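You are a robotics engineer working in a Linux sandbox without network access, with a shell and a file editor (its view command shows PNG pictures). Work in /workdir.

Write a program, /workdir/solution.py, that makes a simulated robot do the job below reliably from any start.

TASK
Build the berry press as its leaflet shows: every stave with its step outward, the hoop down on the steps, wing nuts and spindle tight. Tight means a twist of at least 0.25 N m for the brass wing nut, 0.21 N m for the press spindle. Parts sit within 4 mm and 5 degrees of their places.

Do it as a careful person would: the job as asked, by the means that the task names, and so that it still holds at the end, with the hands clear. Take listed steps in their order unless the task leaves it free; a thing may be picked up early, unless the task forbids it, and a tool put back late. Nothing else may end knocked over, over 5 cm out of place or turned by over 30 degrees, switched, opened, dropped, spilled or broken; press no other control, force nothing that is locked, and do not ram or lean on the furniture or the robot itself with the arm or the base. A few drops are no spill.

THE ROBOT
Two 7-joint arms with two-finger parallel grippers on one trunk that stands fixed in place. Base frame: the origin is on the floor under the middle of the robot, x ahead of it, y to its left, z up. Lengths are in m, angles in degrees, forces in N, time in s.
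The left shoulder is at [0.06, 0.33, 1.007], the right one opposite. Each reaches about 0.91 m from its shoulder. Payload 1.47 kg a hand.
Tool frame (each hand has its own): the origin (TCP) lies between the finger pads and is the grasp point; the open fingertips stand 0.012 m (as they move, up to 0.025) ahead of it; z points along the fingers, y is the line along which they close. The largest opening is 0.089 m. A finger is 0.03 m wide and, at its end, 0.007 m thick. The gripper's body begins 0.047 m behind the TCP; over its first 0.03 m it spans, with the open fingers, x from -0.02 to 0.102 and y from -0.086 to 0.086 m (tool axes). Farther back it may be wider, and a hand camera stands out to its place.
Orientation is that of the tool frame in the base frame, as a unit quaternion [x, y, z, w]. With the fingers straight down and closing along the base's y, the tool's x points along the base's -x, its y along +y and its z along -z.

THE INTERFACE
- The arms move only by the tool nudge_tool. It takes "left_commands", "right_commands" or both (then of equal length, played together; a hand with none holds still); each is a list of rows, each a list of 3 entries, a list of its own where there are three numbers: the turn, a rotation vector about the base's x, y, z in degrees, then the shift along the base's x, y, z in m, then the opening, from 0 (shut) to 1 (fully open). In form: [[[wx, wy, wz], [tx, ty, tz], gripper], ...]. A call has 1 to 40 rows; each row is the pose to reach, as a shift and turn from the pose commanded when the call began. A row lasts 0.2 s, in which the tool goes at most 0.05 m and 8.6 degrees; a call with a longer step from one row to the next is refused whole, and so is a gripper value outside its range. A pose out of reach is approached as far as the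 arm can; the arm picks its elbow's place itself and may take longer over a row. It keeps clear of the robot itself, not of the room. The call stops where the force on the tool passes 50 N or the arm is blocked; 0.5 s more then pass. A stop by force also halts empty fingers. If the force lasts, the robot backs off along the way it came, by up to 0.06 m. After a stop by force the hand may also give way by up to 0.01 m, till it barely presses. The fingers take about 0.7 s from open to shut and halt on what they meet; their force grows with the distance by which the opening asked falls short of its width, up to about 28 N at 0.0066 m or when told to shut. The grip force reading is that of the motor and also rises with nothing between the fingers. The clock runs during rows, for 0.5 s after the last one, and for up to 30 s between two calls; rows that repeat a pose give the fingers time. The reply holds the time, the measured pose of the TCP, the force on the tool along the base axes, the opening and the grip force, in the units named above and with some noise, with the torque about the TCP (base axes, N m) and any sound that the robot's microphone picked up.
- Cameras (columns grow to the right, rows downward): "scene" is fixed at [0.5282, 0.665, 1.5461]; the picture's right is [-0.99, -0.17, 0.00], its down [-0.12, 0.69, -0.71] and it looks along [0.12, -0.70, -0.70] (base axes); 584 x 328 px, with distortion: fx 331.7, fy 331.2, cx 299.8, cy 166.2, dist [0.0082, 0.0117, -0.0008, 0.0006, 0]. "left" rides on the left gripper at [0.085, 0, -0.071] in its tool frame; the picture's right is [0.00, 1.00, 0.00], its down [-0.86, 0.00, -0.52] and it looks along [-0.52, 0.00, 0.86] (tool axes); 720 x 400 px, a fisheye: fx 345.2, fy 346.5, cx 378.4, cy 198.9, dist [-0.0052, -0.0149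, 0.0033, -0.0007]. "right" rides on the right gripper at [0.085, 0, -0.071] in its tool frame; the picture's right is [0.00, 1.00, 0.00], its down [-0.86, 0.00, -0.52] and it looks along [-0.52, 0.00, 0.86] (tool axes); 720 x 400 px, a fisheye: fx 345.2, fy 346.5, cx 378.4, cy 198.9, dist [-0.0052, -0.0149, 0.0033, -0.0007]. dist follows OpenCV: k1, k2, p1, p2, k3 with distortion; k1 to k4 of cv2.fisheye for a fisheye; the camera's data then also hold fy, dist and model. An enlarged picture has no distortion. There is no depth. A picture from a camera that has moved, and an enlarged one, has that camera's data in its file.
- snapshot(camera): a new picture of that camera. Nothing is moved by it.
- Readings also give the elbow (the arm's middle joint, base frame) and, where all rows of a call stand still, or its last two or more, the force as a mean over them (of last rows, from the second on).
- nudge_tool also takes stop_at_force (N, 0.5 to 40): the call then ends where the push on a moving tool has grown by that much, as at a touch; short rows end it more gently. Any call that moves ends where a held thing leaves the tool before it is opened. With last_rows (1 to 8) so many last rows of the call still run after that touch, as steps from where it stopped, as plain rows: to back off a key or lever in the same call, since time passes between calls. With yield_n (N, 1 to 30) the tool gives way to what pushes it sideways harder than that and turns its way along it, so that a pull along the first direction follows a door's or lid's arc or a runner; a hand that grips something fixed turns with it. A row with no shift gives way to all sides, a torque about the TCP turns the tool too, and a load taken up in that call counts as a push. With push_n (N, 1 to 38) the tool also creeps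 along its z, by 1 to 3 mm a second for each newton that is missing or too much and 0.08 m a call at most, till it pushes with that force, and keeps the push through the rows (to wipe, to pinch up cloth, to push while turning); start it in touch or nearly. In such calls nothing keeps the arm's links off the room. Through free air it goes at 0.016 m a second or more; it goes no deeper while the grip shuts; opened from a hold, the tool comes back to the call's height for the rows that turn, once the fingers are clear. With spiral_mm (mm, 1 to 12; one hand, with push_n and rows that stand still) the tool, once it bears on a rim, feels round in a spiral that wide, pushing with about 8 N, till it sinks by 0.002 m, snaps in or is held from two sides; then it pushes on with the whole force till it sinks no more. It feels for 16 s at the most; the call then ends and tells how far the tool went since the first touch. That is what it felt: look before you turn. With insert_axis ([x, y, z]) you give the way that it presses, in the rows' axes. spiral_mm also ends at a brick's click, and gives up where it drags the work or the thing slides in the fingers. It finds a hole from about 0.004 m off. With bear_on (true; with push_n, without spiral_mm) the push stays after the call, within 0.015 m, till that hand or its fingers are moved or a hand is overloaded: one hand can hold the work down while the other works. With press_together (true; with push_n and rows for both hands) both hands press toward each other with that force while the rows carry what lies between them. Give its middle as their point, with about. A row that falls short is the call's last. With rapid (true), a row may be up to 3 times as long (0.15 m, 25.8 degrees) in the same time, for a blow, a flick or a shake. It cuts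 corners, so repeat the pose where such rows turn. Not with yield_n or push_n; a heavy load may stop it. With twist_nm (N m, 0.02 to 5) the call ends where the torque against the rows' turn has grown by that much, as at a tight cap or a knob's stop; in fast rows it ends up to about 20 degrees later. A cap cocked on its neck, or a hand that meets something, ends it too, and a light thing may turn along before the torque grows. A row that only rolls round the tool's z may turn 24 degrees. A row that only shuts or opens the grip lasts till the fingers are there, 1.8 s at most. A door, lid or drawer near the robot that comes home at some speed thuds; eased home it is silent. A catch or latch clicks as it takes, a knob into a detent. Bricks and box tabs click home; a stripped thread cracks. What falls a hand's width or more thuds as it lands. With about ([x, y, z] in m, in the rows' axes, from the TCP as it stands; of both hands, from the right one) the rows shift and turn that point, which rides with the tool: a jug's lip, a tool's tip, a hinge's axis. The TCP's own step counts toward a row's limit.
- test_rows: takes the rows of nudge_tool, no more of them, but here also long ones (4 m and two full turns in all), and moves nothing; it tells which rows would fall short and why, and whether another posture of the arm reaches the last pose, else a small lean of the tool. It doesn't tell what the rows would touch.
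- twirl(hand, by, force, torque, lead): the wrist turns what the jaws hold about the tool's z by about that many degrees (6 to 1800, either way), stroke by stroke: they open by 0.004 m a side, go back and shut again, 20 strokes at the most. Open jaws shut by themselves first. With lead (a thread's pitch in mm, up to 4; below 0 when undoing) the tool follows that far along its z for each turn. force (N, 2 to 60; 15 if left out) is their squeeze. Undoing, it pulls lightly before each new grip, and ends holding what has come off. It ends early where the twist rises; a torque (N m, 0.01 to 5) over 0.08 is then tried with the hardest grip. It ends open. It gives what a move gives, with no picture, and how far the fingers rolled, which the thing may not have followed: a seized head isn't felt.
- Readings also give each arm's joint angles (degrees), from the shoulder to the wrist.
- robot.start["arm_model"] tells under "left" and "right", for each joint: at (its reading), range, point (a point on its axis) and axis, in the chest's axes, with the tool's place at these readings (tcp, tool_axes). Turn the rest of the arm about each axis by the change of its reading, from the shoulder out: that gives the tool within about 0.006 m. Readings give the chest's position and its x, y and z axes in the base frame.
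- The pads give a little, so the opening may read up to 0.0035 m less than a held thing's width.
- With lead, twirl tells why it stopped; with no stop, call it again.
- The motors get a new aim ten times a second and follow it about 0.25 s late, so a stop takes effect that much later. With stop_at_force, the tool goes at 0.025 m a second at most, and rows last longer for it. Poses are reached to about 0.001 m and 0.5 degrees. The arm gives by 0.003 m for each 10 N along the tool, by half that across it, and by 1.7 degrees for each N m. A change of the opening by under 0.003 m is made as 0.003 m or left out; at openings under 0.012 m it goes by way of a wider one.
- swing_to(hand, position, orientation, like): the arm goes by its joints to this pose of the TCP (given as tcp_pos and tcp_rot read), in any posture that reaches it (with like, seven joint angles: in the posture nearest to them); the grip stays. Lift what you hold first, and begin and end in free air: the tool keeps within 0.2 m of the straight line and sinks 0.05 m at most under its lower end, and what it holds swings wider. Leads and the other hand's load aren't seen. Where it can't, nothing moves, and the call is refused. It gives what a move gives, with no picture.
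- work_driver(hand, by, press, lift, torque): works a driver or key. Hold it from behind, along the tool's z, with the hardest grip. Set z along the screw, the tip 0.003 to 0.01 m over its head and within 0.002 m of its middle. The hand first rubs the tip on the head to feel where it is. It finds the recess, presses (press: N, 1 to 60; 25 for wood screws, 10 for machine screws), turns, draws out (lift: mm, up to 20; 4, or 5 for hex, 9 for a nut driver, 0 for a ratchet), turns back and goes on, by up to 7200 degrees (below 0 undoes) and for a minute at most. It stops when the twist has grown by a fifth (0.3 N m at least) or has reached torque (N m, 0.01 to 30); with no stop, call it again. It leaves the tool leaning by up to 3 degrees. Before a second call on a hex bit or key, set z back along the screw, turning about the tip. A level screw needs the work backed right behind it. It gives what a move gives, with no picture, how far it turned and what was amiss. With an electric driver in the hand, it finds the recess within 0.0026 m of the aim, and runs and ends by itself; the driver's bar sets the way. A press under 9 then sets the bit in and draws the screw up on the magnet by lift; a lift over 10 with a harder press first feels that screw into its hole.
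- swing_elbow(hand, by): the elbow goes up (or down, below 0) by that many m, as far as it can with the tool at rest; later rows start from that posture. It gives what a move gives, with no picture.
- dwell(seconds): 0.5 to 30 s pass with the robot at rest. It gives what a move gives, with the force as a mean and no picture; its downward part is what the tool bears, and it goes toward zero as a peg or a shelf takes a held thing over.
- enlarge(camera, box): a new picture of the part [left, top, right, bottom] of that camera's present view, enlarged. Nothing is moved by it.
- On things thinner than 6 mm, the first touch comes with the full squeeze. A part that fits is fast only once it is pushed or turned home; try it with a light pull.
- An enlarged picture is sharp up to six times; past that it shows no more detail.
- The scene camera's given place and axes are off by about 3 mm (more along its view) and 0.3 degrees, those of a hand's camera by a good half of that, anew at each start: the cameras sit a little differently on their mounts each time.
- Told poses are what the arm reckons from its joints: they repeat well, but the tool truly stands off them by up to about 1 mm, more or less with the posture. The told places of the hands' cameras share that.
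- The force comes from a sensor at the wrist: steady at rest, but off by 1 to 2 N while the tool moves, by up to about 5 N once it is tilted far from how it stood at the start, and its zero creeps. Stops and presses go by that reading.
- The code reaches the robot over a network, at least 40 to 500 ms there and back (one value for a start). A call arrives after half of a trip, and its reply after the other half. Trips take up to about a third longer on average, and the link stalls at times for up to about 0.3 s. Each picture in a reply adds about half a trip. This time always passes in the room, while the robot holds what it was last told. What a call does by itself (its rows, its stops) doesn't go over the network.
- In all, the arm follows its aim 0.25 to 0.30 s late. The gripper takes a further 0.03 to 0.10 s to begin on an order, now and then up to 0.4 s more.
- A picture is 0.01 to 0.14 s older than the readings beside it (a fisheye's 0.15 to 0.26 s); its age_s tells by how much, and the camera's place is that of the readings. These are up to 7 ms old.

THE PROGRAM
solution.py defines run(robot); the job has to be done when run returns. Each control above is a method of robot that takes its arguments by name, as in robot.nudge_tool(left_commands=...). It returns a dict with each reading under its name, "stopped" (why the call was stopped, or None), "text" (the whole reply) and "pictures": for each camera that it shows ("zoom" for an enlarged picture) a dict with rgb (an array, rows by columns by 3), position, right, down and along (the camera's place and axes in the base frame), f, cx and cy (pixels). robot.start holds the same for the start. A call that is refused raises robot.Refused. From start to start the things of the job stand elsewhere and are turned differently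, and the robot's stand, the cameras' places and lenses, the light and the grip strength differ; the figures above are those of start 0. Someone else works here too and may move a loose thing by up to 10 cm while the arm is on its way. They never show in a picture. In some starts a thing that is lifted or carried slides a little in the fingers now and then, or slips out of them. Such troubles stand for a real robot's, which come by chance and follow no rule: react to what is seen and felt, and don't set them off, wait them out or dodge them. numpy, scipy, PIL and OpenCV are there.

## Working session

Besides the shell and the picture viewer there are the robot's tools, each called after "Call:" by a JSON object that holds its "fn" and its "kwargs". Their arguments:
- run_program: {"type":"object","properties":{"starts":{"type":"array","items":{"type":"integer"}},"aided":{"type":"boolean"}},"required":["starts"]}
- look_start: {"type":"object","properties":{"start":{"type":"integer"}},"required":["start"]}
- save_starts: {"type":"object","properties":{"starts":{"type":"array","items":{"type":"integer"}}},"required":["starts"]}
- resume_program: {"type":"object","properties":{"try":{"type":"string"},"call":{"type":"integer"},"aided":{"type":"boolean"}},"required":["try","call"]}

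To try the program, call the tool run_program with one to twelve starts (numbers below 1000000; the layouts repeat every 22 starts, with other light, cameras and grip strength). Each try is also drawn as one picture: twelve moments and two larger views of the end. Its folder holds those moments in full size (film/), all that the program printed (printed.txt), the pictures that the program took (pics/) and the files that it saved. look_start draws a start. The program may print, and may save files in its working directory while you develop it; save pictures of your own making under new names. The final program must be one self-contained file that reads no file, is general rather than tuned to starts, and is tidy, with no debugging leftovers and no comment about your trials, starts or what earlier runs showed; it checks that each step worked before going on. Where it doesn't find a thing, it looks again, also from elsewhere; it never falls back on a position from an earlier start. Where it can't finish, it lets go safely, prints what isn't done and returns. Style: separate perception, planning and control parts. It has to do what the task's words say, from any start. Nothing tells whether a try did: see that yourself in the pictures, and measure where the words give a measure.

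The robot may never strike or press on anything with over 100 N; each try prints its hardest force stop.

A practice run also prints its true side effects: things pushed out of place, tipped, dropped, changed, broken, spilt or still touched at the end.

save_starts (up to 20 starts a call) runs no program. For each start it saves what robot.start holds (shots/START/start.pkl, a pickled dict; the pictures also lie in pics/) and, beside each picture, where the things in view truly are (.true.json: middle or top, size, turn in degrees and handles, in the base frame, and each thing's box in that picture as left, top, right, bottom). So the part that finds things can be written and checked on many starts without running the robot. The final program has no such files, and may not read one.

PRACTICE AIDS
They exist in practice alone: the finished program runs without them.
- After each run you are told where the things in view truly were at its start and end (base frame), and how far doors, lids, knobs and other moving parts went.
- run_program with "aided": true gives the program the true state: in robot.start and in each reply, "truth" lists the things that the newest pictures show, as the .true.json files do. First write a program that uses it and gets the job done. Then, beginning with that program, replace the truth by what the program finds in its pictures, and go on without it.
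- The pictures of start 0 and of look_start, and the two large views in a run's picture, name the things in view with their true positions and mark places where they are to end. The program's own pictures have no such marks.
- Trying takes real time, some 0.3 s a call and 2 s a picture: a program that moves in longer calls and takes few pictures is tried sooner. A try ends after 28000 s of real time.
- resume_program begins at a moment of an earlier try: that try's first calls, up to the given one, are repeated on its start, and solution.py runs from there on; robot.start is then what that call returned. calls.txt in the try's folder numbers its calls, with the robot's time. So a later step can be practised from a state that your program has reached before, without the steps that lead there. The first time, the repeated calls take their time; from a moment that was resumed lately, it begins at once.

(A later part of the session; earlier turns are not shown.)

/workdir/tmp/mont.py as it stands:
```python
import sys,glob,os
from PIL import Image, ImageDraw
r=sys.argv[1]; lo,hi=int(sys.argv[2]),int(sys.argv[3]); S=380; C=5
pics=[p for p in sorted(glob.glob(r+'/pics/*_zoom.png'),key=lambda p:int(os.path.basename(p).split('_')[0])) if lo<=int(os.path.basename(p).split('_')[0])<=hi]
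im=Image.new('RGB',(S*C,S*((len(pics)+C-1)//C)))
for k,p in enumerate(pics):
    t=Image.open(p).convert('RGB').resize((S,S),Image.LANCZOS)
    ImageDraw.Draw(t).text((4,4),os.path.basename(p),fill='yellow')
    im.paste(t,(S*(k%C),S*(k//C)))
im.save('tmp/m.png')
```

View /workdir/runs/052_start561/film.png

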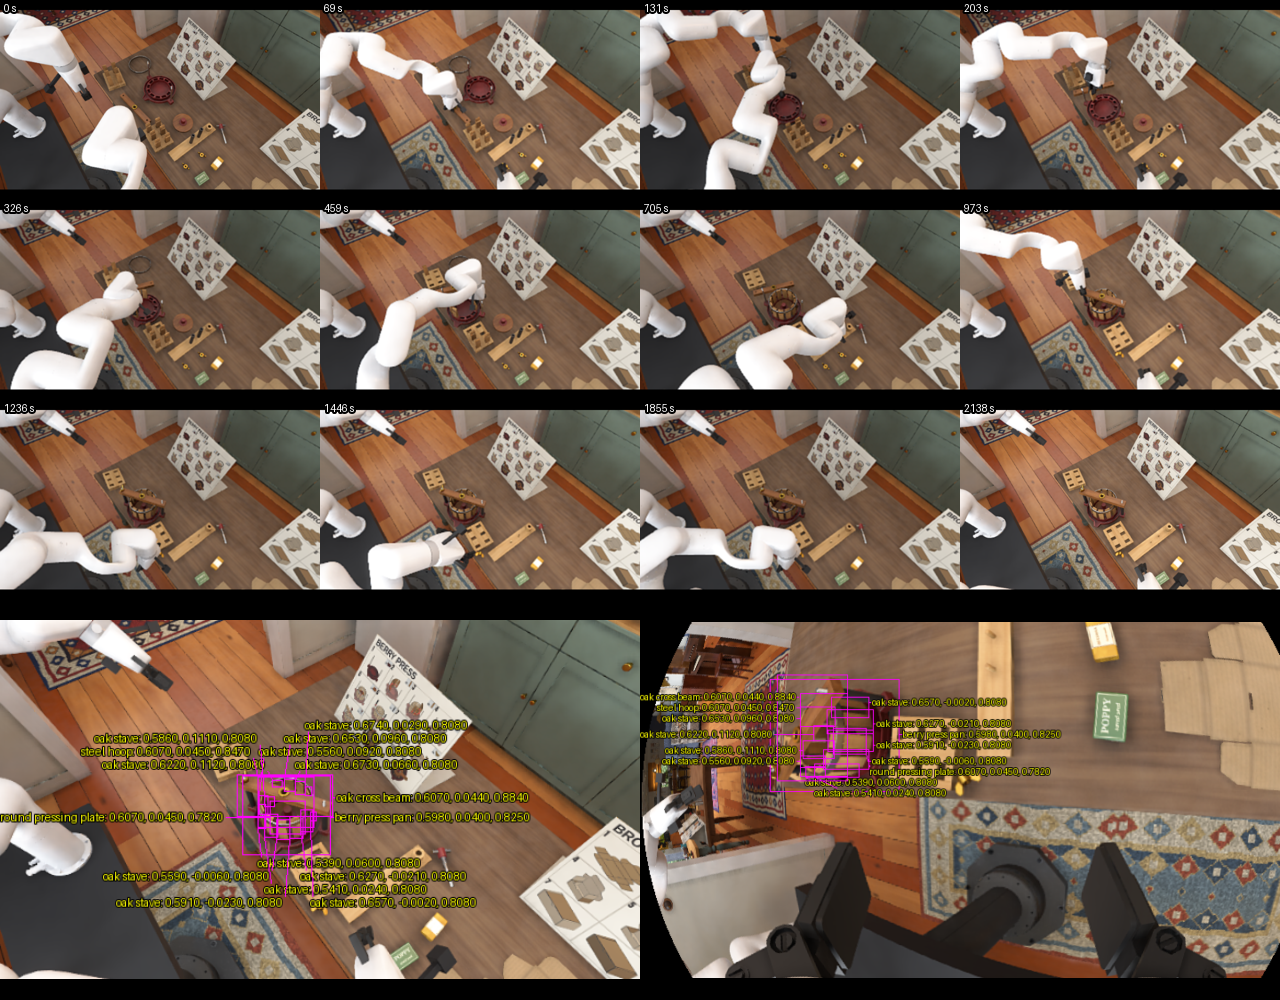

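```bash
cd /workdir; ls runs/052_start561 runs/052_start561/pics | head -30; ls runs/052_start561/pics | wc -l; grep -n "left the\|leaves\|slipp" runs/052_start561/calls.txt | cut -c1-250; sed -n '420,560p' runs/052_start561/calls.txt | cut -c1-200
```

```text
runs/052_start561:
calls.txt
film
film.png
pics
printed.txt
solution.py

runs/052_start561/pics:
000_left.json
000_left.png
000_right.json
000_right.png
000_scene.json
000_scene.png
005_zoom.json
005_zoom.png
007_zoom.json
007_zoom.png
009_zoom.json
009_zoom.png
012_zoom.json
012_zoom.png
016_zoom.json
016_zoom.png
018_zoom.json
018_zoom.png
020_zoom.json
020_zoom.png
023_zoom.json
392
420 948.1 s nudge_tool
421 949.2 s nudge_tool
422 950.6 s nudge_tool
423 955.4 s nudge_tool
424 956.8 s nudge_tool
425 961.3 s nudge_tool
426 962.4 s nudge_tool
427 963.8 s nudge_tool
428 971.1 s nudge_tool
429 972.5 s nudge_tool
430 977.0 s nudge_tool
431 978.0 s nudge_tool
432 980.3 s nudge_tool
433 983.1 s nudge_tool
434 984.7 s nudge_tool
435 985.5 s nudge_tool
436 986.4 s nudge_tool
437 987.2 s nudge_tool
438 988.0 s nudge_tool
439 989.0 s nudge_tool
440 989.9 s nudge_tool
441 990.7 s nudge_tool
442 991.6 s nudge_tool
443 992.4 s nudge_tool
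444 993.2 s nudge_tool
445 994.7 s nudge_tool
446 996.3 s nudge_tool
447 996.5 s enlarge
448 996.7 s enlarge
449 1030.4 s nudge_tool
450 1035.3 s nudge_tool
451 1035.5 s enlarge
452 1037.6 s nudge_tool
453 1037.8 s enlarge
454 1041.3 s nudge_tool
455 1044.2 s nudge_tool
456 1045.3 s nudge_tool
457 1048.5 s nudge_tool
458 1052.1 s nudge_tool
459 1053.8 s nudge_tool
460 1059.4 s nudge_tool
461 1059.6 s enlarge
462 1062.2 s nudge_tool
463 1062.3 s enlarge
464 1097.4 s nudge_tool
465 1097.5 s enlarge
466 1099.7 s nudge_tool
467 1099.9 s enlarge
468 1103.6 s nudge_tool
469 1106.5 s nudge_tool
470 1107.5 s nudge_tool
471 1110.8 s nudge_tool
472 1114.4 s nudge_tool
473 1116.1 s nudge_tool
474 1121.6 s nudge_tool
475 1121.8 s enlarge
476 1124.5 s nudge_tool
477 1126.0 s swing_to
478 1127.5 s swing_to
479 1129.0 s swing_to
480 1130.5 s swing_to
481 1132.7 s swing_to
482 1135.5 s swing_to
483 1138.4 s nudge_tool
484 1138.5 s enlarge
485 1173.6 s nudge_tool
486 1173.8 s enlarge
487 1176.0 s nudge_tool
488 1176.1 s enlarge
489 1179.7 s nudge_tool
490 1182.7 s nudge_tool
491 1183.7 s nudge_tool
492 1186.9 s nudge_tool
493 1190.6 s nudge_tool
494 1192.2 s nudge_tool
495 1197.8 s nudge_tool
496 1198.0 s enlarge
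497 1200.5 s nudge_tool
498 1200.7 s enlarge
499 1235.8 s nudge_tool
500 1235.9 s enlarge
501 1238.1 s nudge_tool
502 1238.2 s enlarge
503 1241.7 s nudge_tool
504 1244.6 s nudge_tool
505 1245.6 s nudge_tool
506 1248.9 s nudge_tool
507 1252.5 s nudge_tool
508 1254.2 s nudge_tool
509 1259.7 s nudge_tool
510 1259.9 s enlarge
511 1262.5 s nudge_tool
512 1262.6 s enlarge
513 1297.7 s nudge_tool
514 1297.8 s enlarge
515 1300.0 s nudge_tool
516 1300.1 s enlarge
517 1303.5 s nudge_tool
518 1306.5 s nudge_tool
519 1307.5 s nudge_tool
520 1310.8 s nudge_tool
521 1314.4 s nudge_tool
522 1316.0 s nudge_tool
523 1321.6 s nudge_tool
524 1321.7 s enlarge
525 1324.3 s nudge_tool
526 1324.4 s enlarge
527 1359.5 s nudge_tool
528 1359.7 s enlarge
529 1361.8 s nudge_tool
530 1362.0 s enlarge
531 1365.6 s nudge_tool
532 1368.5 s nudge_tool
533 1369.6 s nudge_tool
534 1372.8 s nudge_tool
535 1376.5 s nudge_tool
536 1378.1 s nudge_tool
537 1384.2 s nudge_tool
538 1384.4 s enlarge
539 1387.0 s nudge_tool
540 1387.1 s enlarge
541 1422.2 s nudge_tool
542 1422.3 s enlarge
543 1424.5 s nudge_tool
544 1424.6 s enlarge
545 1427.6 s nudge_tool
546 1430.5 s nudge_tool
547 1431.5 s nudge_tool
548 1434.8 s nudge_tool
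549 1438.4 s nudge_tool
550 1440.0 s nudge_tool
551 1445.6 s nudge_tool
552 1445.7 s enlarge
553 1448.3 s nudge_tool
554 1448.4 s enlarge
555 1483.5 s nudge_tool
556 1483.7 s enlarge
557 1485.8 s nudge_tool
558 1485.9 s enlarge
559 1489.1 s nudge_tool
560 1492.0 s nudge_tool
```

```bash
cd /workdir && ls src; cat src/4*.py | wc -l; grep -n "^def \|^class " src/4*.py
```

```text
10_geometry.py
20_kit.py
30_perception.py
32_search.py
40_arm.py
42_planner.py
50_control.py
60_job.py
515
src/40_arm.py:5:def turns(axis, angles):
src/40_arm.py:10:def tool_pose(position, yaw=0.0, tilt=0.0):
src/40_arm.py:18:class Arm:
src/40_arm.py:102:def easiest(arms, poses):
src/42_planner.py:1:class Relief:
src/42_planner.py:34:def hand_points(width, opening):
src/42_planner.py:39:def load_points(shape, hold):
src/42_planner.py:45:def forearm_points(posture):
src/42_planner.py:50:def is_sound(shape, hold, width):
src/42_planner.py:63:class GraspPlanner:
src/42_planner.py:168:def sweep(start, end, laps):
src/42_planner.py:181:class RoutePlanner:
src/42_planner.py:244:class DragPlanner:
src/42_planner.py:303:def remoteness(spot):
src/42_planner.py:308:def steady_rests(kind):
src/42_planner.py:316:def unhandiness(relief, arm, spot):
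src/42_planner.py:322:def resting_places(part, rest, relief, arm, count, margin=12):
src/42_planner.py:336:def lies_head_away(pose):
src/42_planner.py:341:def plan_ferry(relief, arms, part, ends, entry, shunned):
src/42_planner.py:357:def gap_between(first, second):
src/42_planner.py:361:def plan_removal(relief, arms, part, neighbour):
src/42_planner.py:369:def plan_stroke(relief, arm, part, push, attitude):
src/42_planner.py:385:def plan_push(relief, arms, part, shunned):
```

```bash
cd /workdir && cat src/42_planner.py
```

```text
class Relief:
    """The heights of everything on the table, grown by a series of margins (in millimetres)."""

    PATCH = Patch((0.3, -0.75), (1.1, 0.65), MM)
    MARGINS = (0, 1, 2, 3, 5, 8, 12, 20)

    def __init__(self, ground, things):
        self.ground = ground
        heights = cv2.resize(ground.heights.astype(np.float32), self.PATCH.size[::-1], interpolation=cv2.INTER_NEAREST)
        for thing in things:
            points = apply(thing.pose, thing.shape.skin)
            np.maximum.at(heights, self.PATCH.cells(points), points[:, 2].astype(np.float32))
        self.levels = {0: heights}
        for less, margin in zip(self.MARGINS, self.MARGINS[1:]):
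            heights = cv2.dilate(heights, disc(margin - less))
            self.levels[margin] = heights + 0.5 * MM + (margin - 0.5) * MM * ramp(heights - TABLE, 0.012, 0.06)

    def rise(self, points, margin):
        """How far the points have to rise to be clear by the margin."""
        return (self.levels[margin][self.PATCH.cells(points)] - points[:, 2]).max()

    def clearance(self, points):
        """The widest margin by which the points are clear; 0 if they are not."""
        cells, heights = np.ravel_multi_index(self.PATCH.cells(points), self.PATCH.size), points[:, 2]
        for margin in self.MARGINS[:0:-1]:
            within = self.levels[margin].take(cells) > heights
            if not within.any():
                return margin
            cells, heights = cells[within], heights[within]
        return 0


@functools.cache
def hand_points(width, opening):
    """Points on the gripper, in the tool frame, as it goes between two openings."""
    return np.vstack([gripper_shape(round(opening / MM)).skin, gripper_shape(round(width / MM)).points])


def load_points(shape, hold):
    """Points on a held part, in the tool frame, with room for it to slide in the fingers."""
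    points = apply(hold, shape.skin[::3])
    return np.vstack([points, points - 12 * MM * hold[:3, 2]])


def forearm_points(posture):
    """Points under the wrist and the forearm."""
    return np.vstack([circle(0.045, -0.05, 8) + point for point in np.linspace(posture.wrist, posture.elbow, 6)[:4]])


def is_sound(shape, hold, width):
    """Whether both pads, and nothing else of the hand, meet a part at an opening."""
    points = apply(hold, shape.skin)
    x, y, z = points.T
    y = y[(np.abs(x) < 12.5 * MM) & (z < fingertip(width) - 2.8 * MM) & (np.abs(y) < width / 2 + 2 * MM)]
    return len(y) > 0 and np.ptp(y) > width - 0.7 * MM and not gripper_shape(round(width / MM) + 3).contains(points)


HOVER = 25 * MM
Grasp = collections.namedtuple("Grasp", "tool width opening")
Transfer = collections.namedtuple("Transfer", "cost arm grasp start end approach retreat")


class GraspPlanner:
    """Chooses the arm and the grasp with which a part gets from where it is to one of the poses where it should be."""

    DEPTHS = ((9, 0), (14, 0.3), (5, 0.8), (2, 3))
    OFFSETS = ((0, 0), (-5, 0.6), (5, 0.6), (-9, 1.6), (9, 1.6))
    GAPS = ((14, 0), (7, 1.2))
    STEEPEST_PICK, STEEPEST_PUT = 65, 100
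    FIRM_BANK, FRAIL_BANK = 26.7, 51.5
    LEAST_CROWDING = 0.3
    VIEWING = 0.06

    def __init__(self, relief, arms, kind, entry, grips=None):
        """`entry` is the height from which the part is lowered."""
        self.relief, self.arms, self.kind, self.entry = relief, arms, kind, entry
        self.grips = grips or kind.grips
        choices = itertools.product(self.DEPTHS, self.OFFSETS, self.GAPS)
        self.variants = sorted((sum(cost for _, cost in choice), *(size * MM for size, _ in choice)) for choice in choices)

    def best(self, starts, ends, shunned=()):
        """The cheapest transfer, or None. Tool poses near the `shunned` ones cost extra."""
        best = Transfer(np.inf, *[None] * 6)
        starts = [start @ twin for start in starts for twin in self.kind.twins]
        for grip in self.grips:
            if grip.cost + 3 * self.LEAST_CROWDING < best.cost:
                best = self._improved(best, self._approaches(grip, starts, ends), grip.width, shunned)
        return best if best.arm else None

    def _improved(self, best, approaches, width, shunned):
        for cost, arm, basis, picks, puts in sorted(approaches, key=lambda a: a[3][0][0] + a[4][0][0]):
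            for extra, depth, offset, gap in self.variants:
                spare = best.cost - cost - extra
                if picks[0][0] + puts[0][0] + 2 * self.LEAST_CROWDING >= spare:
                    break
                grasp = Grasp(basis @ shift([offset, 0, depth - fingertip(width)]), width, width + gap)
                pick_cost, pick = self._roomiest(grasp, picks, spare - puts[0][0], shunned)
                put_cost, put = self._roomiest(grasp, puts, spare - pick_cost, shunned) if pick is not None else (0, None)
                approach = None if put is None else self._way_out(arm, grasp, pick, self.VIEWING)
                retreat = None if approach is None else self._way_out(arm, grasp, put, self.entry)
                if retreat is not None:
                    best = Transfer(cost + extra + pick_cost + put_cost, arm, grasp, pick, put, approach, retreat)
        return best

    def best_end(self, arm, grasp, ends):
        """The best of the poses in which to leave a part that is already held, or None."""
        tilts = [(angle_between(pose[:3, :3] @ grasp.tool[:3, 2], -Z), pose) for pose in ends]
        options = [(tilt, pose) for tilt, pose in tilts if tilt < self.STEEPEST_PUT]
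        return self._roomiest(grasp, self._stances(arm, grasp.tool, options, self.entry), np.inf, ())[1]

    def _approaches(self, grip, starts, ends):
        point, line, width, cost = grip
        bank = self.FIRM_BANK if any(grip is firm for firm in self.kind.firm_grips) else self.FRAIL_BANK
        for sign, angle in itertools.product((1, -1), np.arange(0, 360, 7.5)):
            basis = frame(point, sign * line, apply(turn(line * angle), -Y if abs(line[2]) > 0.9 else -Z))
            upper = [[(angle_between(pose[:3, :3] @ basis[:3, 2], -Z), pose) for pose in poses
                      if -pose[2, :3] @ basis[:3, 2] > np.cos(np.radians(tilt)) and abs(pose[2, :3] @ line) < np.sin(np.radians(bank))]
                     for poses, tilt in ((starts, self.STEEPEST_PICK), (ends, self.STEEPEST_PUT))]
            usual = basis @ shift(Z * (self.DEPTHS[0][0] * MM - fingertip(width)))
            for arm in self.arms if all(upper) else ():
                picks = self._stances(arm, usual, upper[0], self.VIEWING)
                puts = picks and self._stances(arm, usual, upper[1], self.entry)
                if puts:
                    yield cost, arm, basis, picks, puts

    def _stances(self, arm, hold, options, rise):
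        """Those of the part's poses at which the arm can hold it this way, with their costs, the cheapest first."""
        stances = []
        for tilt, pose in options:
            tool = pose @ hold
            low = arm.posture(tool)
            high = low and arm.posture(lifted(tool, rise), low.joints[6])
            if high and self.relief.rise(forearm_points(low), 20) < 0:
                stances.append(((tilt / 40) ** 2 + 0.5 * max(low.strain, high.strain), pose))
        return sorted(stances, key=lambda stance: stance[0])

    def _roomiest(self, grasp, stances, limit, shunned):
        best = None
        for cost, pose in stances:
            if cost + self.LEAST_CROWDING >= limit:
                break
            tool = pose @ grasp.tool
            room = self.relief.clearance(apply(tool, hand_points(grasp.width, grasp.opening)))
            cost += 6 / room + sum(apart(tool, other) < 0.03 and norm(tool - other) < 0.3 for other in shunned) if room else np.inf
            if cost < limit:
                limit, best = cost, pose
        return limit, best

    def _way_out(self, arm, grasp, pose, rise):
        """The shift, in the tool frame, by which the open hand gets clear of the part; None if the grasp is not sound."""
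        tool = pose @ grasp.tool
        if not (arm.posture(tool) and arm.posture(lifted(tool, rise)) and is_sound(self.kind.shape, inverse(grasp.tool), grasp.width)):
            return None
        own = hand_points(grasp.width, grasp.opening)
        for direction in (tool[2, :3], -Z):
            steps = [tool @ shift(direction * length) for length in np.linspace(0, self.VIEWING, 5)]
            if arm.posture(steps[-1]) and not any(self._touches(step, grasp.opening, pose)
                                                  or self.relief.rise(apply(step, own), 1) > 0 for step in steps):
                points = np.vstack([hand_points(grasp.width, grasp.width), load_points(self.kind.shape, inverse(grasp.tool))])
                free = self.kind is PAN or RoutePlanner(self.relief, arm, points).can_leave(lifted(tool, rise))
                return shift(direction * self.VIEWING) if free else None
        return None

    def _touches(self, tool, opening, pose):
        return gripper_shape(round(opening / MM)).contains(apply(inverse(tool) @ pose, self.kind.shape.skin))


def sweep(start, end, laps):
    """Poses from one tool pose to another that swing and roll the tool separately; `laps` adds full rolls."""
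    def parts(pose):
        swing = unit(np.cross(-Z, pose[:3, 2])) * angle_between(-Z, pose[:3, 2])
        return np.array([*pose[:3, 3], *swing, heading((turn(-swing) @ pose)[:3, 0])])

    first, change = parts(start), parts(end) - parts(start)
    change[6] = wrapped(change[6]) + 360 * laps
    count = int(max(norm(change[:3]) / 0.04, norm(change[3:]) / 7)) + 1
    blends = first + np.linspace(0, 1, count + 1)[1:, None] * change
    return [shift(blend[:3]) @ turn(blend[3:6]) @ tool_pose(Z * 0, blend[6]) for blend in blends]


class RoutePlanner:
    """Finds a way for a hand: up, across over everything, and down."""

    MARGINS = ((20, 12), (12, 5), (8, 2))

    def __init__(self, relief, arm, points):
        """`points` lie on the hand and on what it holds, in the tool frame."""
        self.relief, self.arm, self.points = relief, arm, points

    def best(self, start, end, roll):
        """Poses that lead from one tool pose, with the last joint at `roll`, to another; None if there is no way."""
        goal = self.arm.posture(end)
        if goal is None:
            return None
        rooms = [self.relief.clearance(apply(pose, self.points)) for pose in (start, end)]
        for (margin, tightest), inward, rise in itertools.product(self.MARGINS, (0, 0.05, 0.12), np.arange(0, 0.33, 0.015)):
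            height = max(start[2, 3], end[2, 3]) + rise
            up, down = self._climb(start, height, inward), self._climb(end, height, inward)[::-1]
            for across in sorted((sweep(up[-1], down[0], laps) for laps in (-1, 0, 1)), key=len)[:2]:
                legs = ([up[-1], *across], margin), (up, min(tightest, rooms[0])), (down, min(tightest, rooms[1]))
                if all(self._clear(*leg) for leg in legs) and abs(self._final_roll(up[1:] + across + down, roll) - goal.joints[6]) < 45:
                    return up[1:] + across + down[1:]
        return None

    def split(self, route):
        """A route divided into the part that is well clear of everything, and the tight end of it."""
        tail = [route[-1]]
        for count in range(len(route) - 1, 0, -1):
            for pose in interpolate(route[count], route[count - 1], 0.005):
                if self.relief.rise(apply(tail[-1], self.points), 12) <= 0:
                    return [*route[:count], tail[-1]], [*route[count:]] * (len(tail) > 1)
                tail.append(pose)
        return route[:1], route[1:]

    def way_up(self, pose):
        return self._climb(pose, pose[2, 3] + max(0, self.relief.rise(apply(pose, self.points), 12)) + 0.03, 0)

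    def can_leave(self, pose):
        return self._clear(self.way_up(pose), min(3, self.relief.clearance(apply(pose, self.points))))

    def _climb(self, pose, height, inward):
        """The corners of a way up that leans toward the shoulder where the arm would get too short."""
        corners, depth = [pose], pose[2, 3] - apply(pose, self.points)[:, 2].min()
        for level in np.linspace(pose[2, 3], height, int((height - pose[2, 3]) / 0.02) + 2)[1:]:
            lower, straight = pose, lifted(pose, level - pose[2, 3])
            pose = self.arm.leaned_into_reach(straight, depth)
            if not np.allclose(pose, straight):
                corners.append(lower)
        return [*corners, pose, shift(self.arm.inward(pose) * inward) @ pose]

    def _clear(self, poses, margin):
        steps = (pose for pair in zip(poses, poses[1:]) for pose in interpolate(*pair, 0.022, 8))
        return not margin or all(self.relief.rise(apply(pose, self.points), margin) <= 0 for pose in steps)

    def _final_roll(self, poses, roll):
        for pose in poses:
            posture = self.arm.posture(pose, roll)
            if posture is None or self.relief.rise(forearm_points(posture), 12) > 0:
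                return np.inf
            roll = posture.joints[6]
        return roll


class DragPlanner:
    """Plans how the pan, too heavy to lift, is slid to where the hands reach all of it from above.

    Drawn by a point off its middle, it swings in behind that point like a trailer.
    """

    FOOT_RADIUS = 0.1
    OUTLINE = np.vstack([circle(0.1), box((-0.126, 0.126), (-0.014, 0.014), [0])])

    def __init__(self, relief, arms, pan, staves):
        self.relief, self.arms, self.pan, self.staves = relief, arms, pan, staves

    def slid(self, pinch, pulls):
        """The poses of the pan after each of the straight pulls on a point of it."""
        lever = self.pan.pose[:3, :3] @ (pinch * [1, 1, 0])
        skew = np.radians(wrapped(heading(lever) - heading(pulls.T)))
        decay = np.exp(-norm(pulls, axis=1) * norm(lever) / (lever @ lever + self.FOOT_RADIUS ** 2))
        swings = turns(Z, np.degrees(2 * np.arctan(np.tan(skew / 2) * decay) - skew))
        poses = np.tile(self.pan.pose, (len(pulls), 1, 1))
        poses[:, :3, :3] = swings @ self.pan.pose[:3, :3]
        poses[:, :3, 3] += lever + pulls - swings @ lever
        return poses

    def awkwardness(self, poses):
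        """For each pose of the pan, how far it is from easy reach and how much its rods crowd the staves in the racks."""
        def placed(points):
            return points @ poses[:, :3, :3].transpose(0, 2, 1) + poses[:, None, :3, 3]

        def reach(points, arms):
            return np.min([norm((points - arm.shoulder)[..., :2], axis=2) for arm in arms], 0).max(1)

        rods, pockets = placed(RODS), placed(circle(POCKET_RADIUS, 0, 12))
        beyond = [reach(rods, self.arms[1:]) - 0.65, 4 * (reach(rods, self.arms) - 0.67), reach(pockets, self.arms) - 0.66]
        gaps = [norm(apply(inverse(stave.pose), rods)[..., :2] / [0.055, 0.09], axis=2) for stave in self.staves]
        inland = self.relief.ground.inland[Ground.PATCH.cells(placed(self.OUTLINE))].min(1)
        return ((np.maximum(beyond, 0) ** 2).sum(0) / 0.03 ** 2 + sum(ramp(gap, 1.1, 0.7).sum(1) for gap in gaps)
                + 200 * ramp(inland, 0.012, 0))

    def best(self, arm):
        """A grasp and the poses through which it takes the pan; None where no pull is worth it."""
        pulls = box(np.arange(-0.26, 0.1, 0.008), np.arange(-0.16, 0.161, 0.01), [0])
        pulls = pulls[norm(pulls, axis=1) > 0.02]
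        skin = PAN.shape.skin[(PAN.shape.skin[:, 2] < 0.008) & (norm(PAN.shape.skin, axis=1) > 0.085)] + 4 * MM * Z
        limit, best = self.awkwardness(self.pan.pose[None])[0] - 1.5, None
        options = [(self.awkwardness(self.slid(grip.point, pulls)) + 2 * norm(pulls, axis=1), grip) for grip in PAN.grips]
        for costs, grip in sorted(options, key=lambda option: option[0].min()):
            for k in np.argsort(costs)[:(costs < limit).sum()]:
                way = self.slid(grip.point, np.linspace(0, pulls[k], int(norm(pulls[k]) / 0.008) + 2))
                if self.relief.rise(apply(way[-1], skin), 8) < 0 and all(self.relief.rise(apply(pose, skin), 2) < 0 for pose in way[:2:-1]):
                    transfer = GraspPlanner(self.relief, [arm], PAN, GraspPlanner.VIEWING, grips=[grip]).best([way[0]], [way[-1]])
                    if transfer and costs[k] + 0.2 * transfer.cost < limit:
                        limit, best = costs[k] + 0.2 * transfer.cost, (transfer, way)
                    break
        return best


HANDY_AREA = (0.5, -0.55), (0.88, 0.4)


def remoteness(spot):
    """How far a spot lies outside the handy area."""
    return norm(spot[:2] - np.clip(spot[:2], *HANDY_AREA))


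def steady_rests(kind):
    """The ways in which a part can safely be left on the table, the handiest first. From a slant, it tips toward upright."""
    pitches = {NUT: (0, 25, 90, 128), BEAM: (0, 40, 90, 130, 180), PLATE: (0, 45, 60, 140)}.get(kind)
    if pitches:
        return [kind.resting(turn(X * pitch)) for pitch in pitches]
    return {TUBE: kind.rests[::-1], SPINDLE: kind.rests[1:2]}.get(kind, kind.rests)


def unhandiness(relief, arm, spot):
    """How far a spot on the table is from an arm's easy reach, how crowded, and how near to the edge."""
    crowding = max(0, relief.rise(circle(0.03) + spot, 20)) + max(0, relief.rise(circle(0.06, 0.04) + spot, 20))
    return max(0.58, norm((spot - arm.shoulder)[:2])) + 2 * crowding + 2 * max(0, 0.1 - relief.ground.from_edge(spot))


def resting_places(part, rest, relief, arm, count, margin=12):
    """For each of some free spots, the nearest and handiest first, the poses in which a part can be left there."""
    spots = [spot for spot in Patch(*HANDY_AREA, 0.02).points(TABLE).reshape(-1, 3) if relief.ground.from_edge(spot) > 0.035]
    skin, places = part.shape.skin[::5], {}
    for spot in sorted(spots, key=lambda spot: unhandiness(relief, arm, spot) + 0.4 * norm(spot - part.middle)):
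        if len(places) < count and all(norm(spot - other) > 3 * margin * MM for other in places):
            poses = [shift(spot - TABLE * Z) @ turn(Z * yaw) @ rest for yaw in range(0, 360, 20 if margin > 8 else 10)]
            poses = [pose for pose in poses if relief.ground.from_edge(apply(pose, part.shape.corners)) > 0
                     and relief.rise(apply(pose, skin), margin) < 2 * MM]
            if poses:
                places[tuple(spot)] = poses
    return list(places.values())


def lies_head_away(pose):
    """Whether a part lies with its top away from the robot, so that it is hard to stand up."""
    return abs(pose[2, 2]) < 0.3 < pose[0, 2]


def plan_ferry(relief, arms, part, ends, entry, shunned):
    """A transfer to a free spot from which a part can go on to one of the ends, else just to a handier one; or None."""
    kind, fallback = part.kind, None
    arm = min(arms, key=lambda arm: norm(part.middle + ends[0][:3, 3] - 2 * arm.shoulder))
    for rest in steady_rests(kind):
        for poses in resting_places(part, rest, relief, arm, 5):
            poses = [pose for pose in poses if not lies_head_away(pose) and norm(apply(pose - part.pose, kind.shape.middle)) > 0.03]
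            first = GraspPlanner(relief, arms, kind, HOVER).best([part.pose], poses, shunned)
            if first and GraspPlanner(relief, arms, kind, entry, kind.firm_grips).best([first.end], ends):
                return first
            fallback = fallback or first
        if fallback:
            break
    return fallback


def gap_between(first, second):
    return first.shape.distance(apply(inverse(first.pose) @ second.pose, second.shape.skin[::10])).min()


def plan_removal(relief, arms, part, neighbour):
    """A transfer that takes a part well away from its neighbour; or None."""
    arm = min(arms, key=lambda arm: norm(part.middle - arm.shoulder))
    poses = sum(resting_places(part, steady_rests(part.kind)[0], relief, arm, 14), [])
    return GraspPlanner(relief, arms, part.kind, HOVER).best(
        [part.pose], [pose for pose in poses if gap_between(part.at(pose), neighbour) > 0.045])


def plan_stroke(relief, arm, part, push, attitude):
    """The tool poses between which shut fingers in an attitude give a part a push; None if they have no room for that."""
    own, corners, ahead = hand_points(MM, MM), apply(part.pose, part.shape.corners), unit(push)
    tool = shift(part.middle) @ attitude @ shift(-Z * fingertip(0))
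    tool = lifted(tool, TABLE - apply(tool, own)[:, 2].min())
    points, top = apply(tool, own), corners[:, 2].max()
    behind = ahead * ((corners @ ahead).min() - (points[points[:, 2] < top] @ ahead).max())
    steps, rise = np.linspace(behind - 8 * MM * ahead, behind + push, 20), 0
    for step in steps:
        rise = max(rise, relief.rise(points + step, 3) + MM)
        if TABLE + rise > top - 7 * MM:
            return None
    start, end = (shift(step + Z * rise) @ tool for step in steps[[0, -1]])
    return (start, end) if all(arm.posture(lifted(pose, height)) for pose in (start, end) for height in (0.045, 0)) else None


def plan_push(relief, arms, part, shunned):
    """An arm and the tool poses between which it pushes a part to a handier spot, away from the shunned poses; or None."""
    def drawback(arm, push):
        return (unhandiness(relief, arm, foot + push) + 20 * max(0, relief.rise(skin + push, 12))
                + 0.2 * sum(ramp(norm((foot + push - pose[:3, 3])[:2]), 0.06, 0.02) for pose in shunned))

    skin, foot = apply(part.pose, part.shape.skin), np.array([*part.middle[:2], TABLE])
    touching = max(0, relief.rise(skin, 1)) + MM
    pushes = [bearing(angle) * length for angle in range(0, 360, 15) for length in (0.03, 0.06, 0.1, 0.15)]
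    pushes = [push for push in pushes if remoteness(foot + push) <= 0.8 * remoteness(foot) and relief.ground.from_edge(skin + push) >= 0.02]
    pushes = [(drawback(arm, push), arm, push) for push in pushes
              if all(relief.rise(skin + step, 1) <= touching for step in np.linspace(0, 1.2 * push, 20)) for arm in arms]
    leans = [Z * 0, *(bearing(angle) * lean for angle in range(0, 360, 45) for lean in (12, 24, 36, 48))]
    stances = [(norm(lean) / 600 + cost, lean, yaw) for lean in leans for yaw, cost in ((90, 0), (-90, 0), (0, 0.03), (180, 0.03))]
    for (_, arm, push), (_, lean, yaw) in sorted(itertools.product(pushes, stances), key=lambda pair: pair[0][0] + pair[1][0]):
        stroke = plan_stroke(relief, arm, part, push, turn(lean) @ tool_pose(Z * 0, heading(push) + yaw))
        if stroke:
            return arm, *stroke
    return None
```

```bash
cd /workdir && cat mont.py; sed -n '330,420p' runs/052_start561/calls.txt | awk '{printf "%s:%s:%s  ", $1,$2,substr($4,1,3)}'; echo; cat dev/state.py | head -60; cat dev/r446.py
```

```text
import cv2,sys,numpy as np
out=sys.argv[1]; cols=int(sys.argv[2]); fs=sys.argv[3:]
import os
sc=float(os.environ.get('SC',1))
ims=[cv2.imread(f) for f in fs]
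ims=[cv2.resize(i,None,fx=sc,fy=sc,interpolation=cv2.INTER_AREA) for i in ims]
H=max(i.shape[0] for i in ims);W=max(i.shape[1] for i in ims)
rows=(len(ims)+cols-1)//cols
M=np.zeros((rows*H,cols*W,3),np.uint8)
for k,(i,f) in enumerate(zip(ims,fs)):
    i=i.copy();cv2.putText(i,f.split('/')[-1][:-4],(4,14),0,.5,(0,255,255),1)
    M[k//cols*H:k//cols*H+i.shape[0],k%cols*W:k%cols*W+i.shape[1]]=i
cv2.imwrite(out,M)
330:733.1:enl  331:740.2:nud  332:740.3:enl  333:741.5:nud  334:744.9:nud  335:746.4:nud  336:748.2:nud  337:751.8:nud  338:751.9:enl  339:752.1:enl  340:755.6:nud  341:764.1:nud  342:765.4:nud  343:768.6:nud  344:768.7:enl  345:769.0:enl  346:773.9:nud  347:778.0:nud  348:778.1:enl  349:779.3:nud  350:782.8:nud  351:784.0:nud  352:785.9:nud  353:789.4:nud  354:789.5:enl  355:789.8:enl  356:791.2:nud  357:795.6:nud  358:796.9:nud  359:800.1:nud  360:800.3:enl  361:800.5:enl  362:806.9:nud  363:812.2:nud  364:812.4:enl  365:813.5:nud  366:817.0:nud  367:818.4:nud  368:820.3:nud  369:823.0:nud  370:826.8:nud  371:826.9:enl  372:829.7:nud  373:829.8:enl  374:833.2:nud  375:833.3:enl  376:836.1:nud  377:836.2:enl  378:857.2:nud  379:857.3:enl  380:858.5:nud  381:862.0:nud  382:863.2:nud  383:865.1:nud  384:871.2:nud  385:871.3:enl  386:871.6:enl  387:873.1:nud  388:876.0:nud  389:877.7:nud  390:880.9:nud  391:881.0:enl  392:881.5:enl  393:886.9:nud  394:890.9:nud  395:891.0:enl  396:891.3:enl  397:893.0:nud  398:894.1:nud  399:896.1:nud  400:897.2:nud  401:898.2:nud  402:899.7:nud  403:903.0:nud  404:904.2:nud  405:909.0:nud  406:910.0:nud  407:911.5:nud  408:915.8:nud  409:917.2:nud  410:922.0:nud  411:923.1:nud  412:924.5:nud  413:928.8:nud  414:930.3:nud  415:934.9:nud  416:936.0:nud  417:937.4:nud  418:942.2:nud  419:943.6:nud  420:948.1:nud  
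import sys,base64,zlib,glob
f=glob.glob('/workdir/runs/%s*/**/s%03d.pkl'%(sys.argv[1],int(sys.argv[2])),recursive=True)[0]
open('/workdir/tmp/state.py','w').write('STATE=(%r,%d)\n'%(base64.b85encode(zlib.compress(open(f,'rb').read())),int(sys.argv[2])))
exec(open('dev/dv.py').read())
import pickle
r=sys.argv[1]
fs=sorted(glob.glob(f'runs/{r}/kept/*zoom.png')); H=['left']*4+['right']*4
M={'left':finger_mount(fs[:4],'left')[0],'right':finger_mount(fs[4:8],'right')[0]}
vs=[hview(f,h,M[h]) for f,h in zip(fs,H)]
th=find_kit(vs); g=Ground(vs,th)
pickle.dump(([(t.kind.name,t.pose) for t in th],g.inland,g.heights),open('tmp/W_%s.pkl'%r.split('start')[1],'wb'))
for t in th:
    if t.kind is not STAVE: print(t.kind.name,(t.pose[:3,3]*1000).round(),round(heading(t.pose[:3,0])),round(t.likeness,2))
a=np.clip(g.inland*2000,0,255).astype(np.uint8); b=np.clip((g.heights-TABLE)*1500+60,0,255).astype(np.uint8)
cv2.imwrite('tmp/g.png',cv2.resize(np.hstack([a,b]),None,fx=1400/(2*a.shape[1]),fy=1400/(2*a.shape[1]),interpolation=cv2.INTER_NEAREST))
print([(y,round(.3+.8*np.argmax(g.inland[:,int((y+.75)/1.4*a.shape[1])]>0)/a.shape[0],3)) for y in np.arange(-.3,.4,.05).round(2)])
```

```bash
cd /workdir && mkdir -p runs/052_start561/kept && cp runs/052_start561/pics/* runs/052_start561/kept/; P=runs/052_start561/pics; ls $P | grep png | sed -n '100,140p' | tr '\n' ' '; SC=0.45 python mont.py tmp/m.png 3 $P/364_zoom.png $P/375_zoom.png $P/451_zoom.png $P/453_zoom.png $P/461_zoom.png $P/467_zoom.png $P/488_zoom.png $P/502_zoom.png $P/558_zoom.png
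```

```text
372_zoom.png 374_zoom.png 381_zoom.png 382_zoom.png 387_zoom.png 388_zoom.png 391_zoom.png 398_zoom.png 399_zoom.png 404_zoom.png 405_zoom.png 408_zoom.png 415_zoom.png 418_zoom.png 420_zoom.png 422_zoom.png 424_zoom.png 430_zoom.png 431_zoom.png 437_zoom.png 438_zoom.png 441_zoom.png 442_zoom.png 495_zoom.png 496_zoom.png 500_zoom.png 502_zoom.png 510_zoom.png 512_zoom.png 515_zoom.png 517_zoom.png 525_zoom.png 534_zoom.png 537_zoom.png 539_zoom.png 547_zoom.png 549_zoom.png 552_zoom.png 554_zoom.png 562_zoom.png 564_zoom.png [ WARN:0@0.008] global loadsave.cpp:275 findDecoder imread_('runs/052_start561/pics/364_zoom.png'): can't open/read file: check file path/integrity
[ WARN:0@0.008] global loadsave.cpp:275 findDecoder imread_('runs/052_start561/pics/375_zoom.png'): can't open/read file: check file path/integrity
[ WARN:0@0.008] global loadsave.cpp:275 findDecoder imread_('runs/052_start561/pics/451_zoom.png'): can't open/read file: check file path/integrity
[ WARN:0@0.008] global loadsave.cpp:275 findDecoder imread_('runs/052_start561/pics/453_zoom.png'): can't open/read file: check file path/integrity
[ WARN:0@0.008] global loadsave.cpp:275 findDecoder imread_('runs/052_start561/pics/461_zoom.png'): can't open/read file: check file path/integrity
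[ WARN:0@0.008] global loadsave.cpp:275 findDecoder imread_('runs/052_start561/pics/467_zoom.png'): can't open/read file: check file path/integrity
[ WARN:0@0.008] global loadsave.cpp:275 findDecoder imread_('runs/052_start561/pics/488_zoom.png'): can't open/read file: check file path/integrity
[ WARN:0@0.023] global loadsave.cpp:275 findDecoder imread_('runs/052_start561/pics/558_zoom.png'): can't open/read file: check file path/integrity
Traceback (most recent call last):
  File "/workdir/mont.py", line 6, in <module>
    ims=[cv2.resize(i,None,fx=sc,fy=sc,interpolation=cv2.INTER_AREA) for i in ims]
         ~~~~~~~~~~^^^^^^^^^^^^^^^^^^^^^^^^^^^^^^^^^^^^^^^^^^^^^^^^^
cv2.error: OpenCV(4.12.0) /io/opencv/modules/imgproc/src/resize.cpp:4208: error: (-215:Assertion failed) !ssize.empty() in function 'resize'
```

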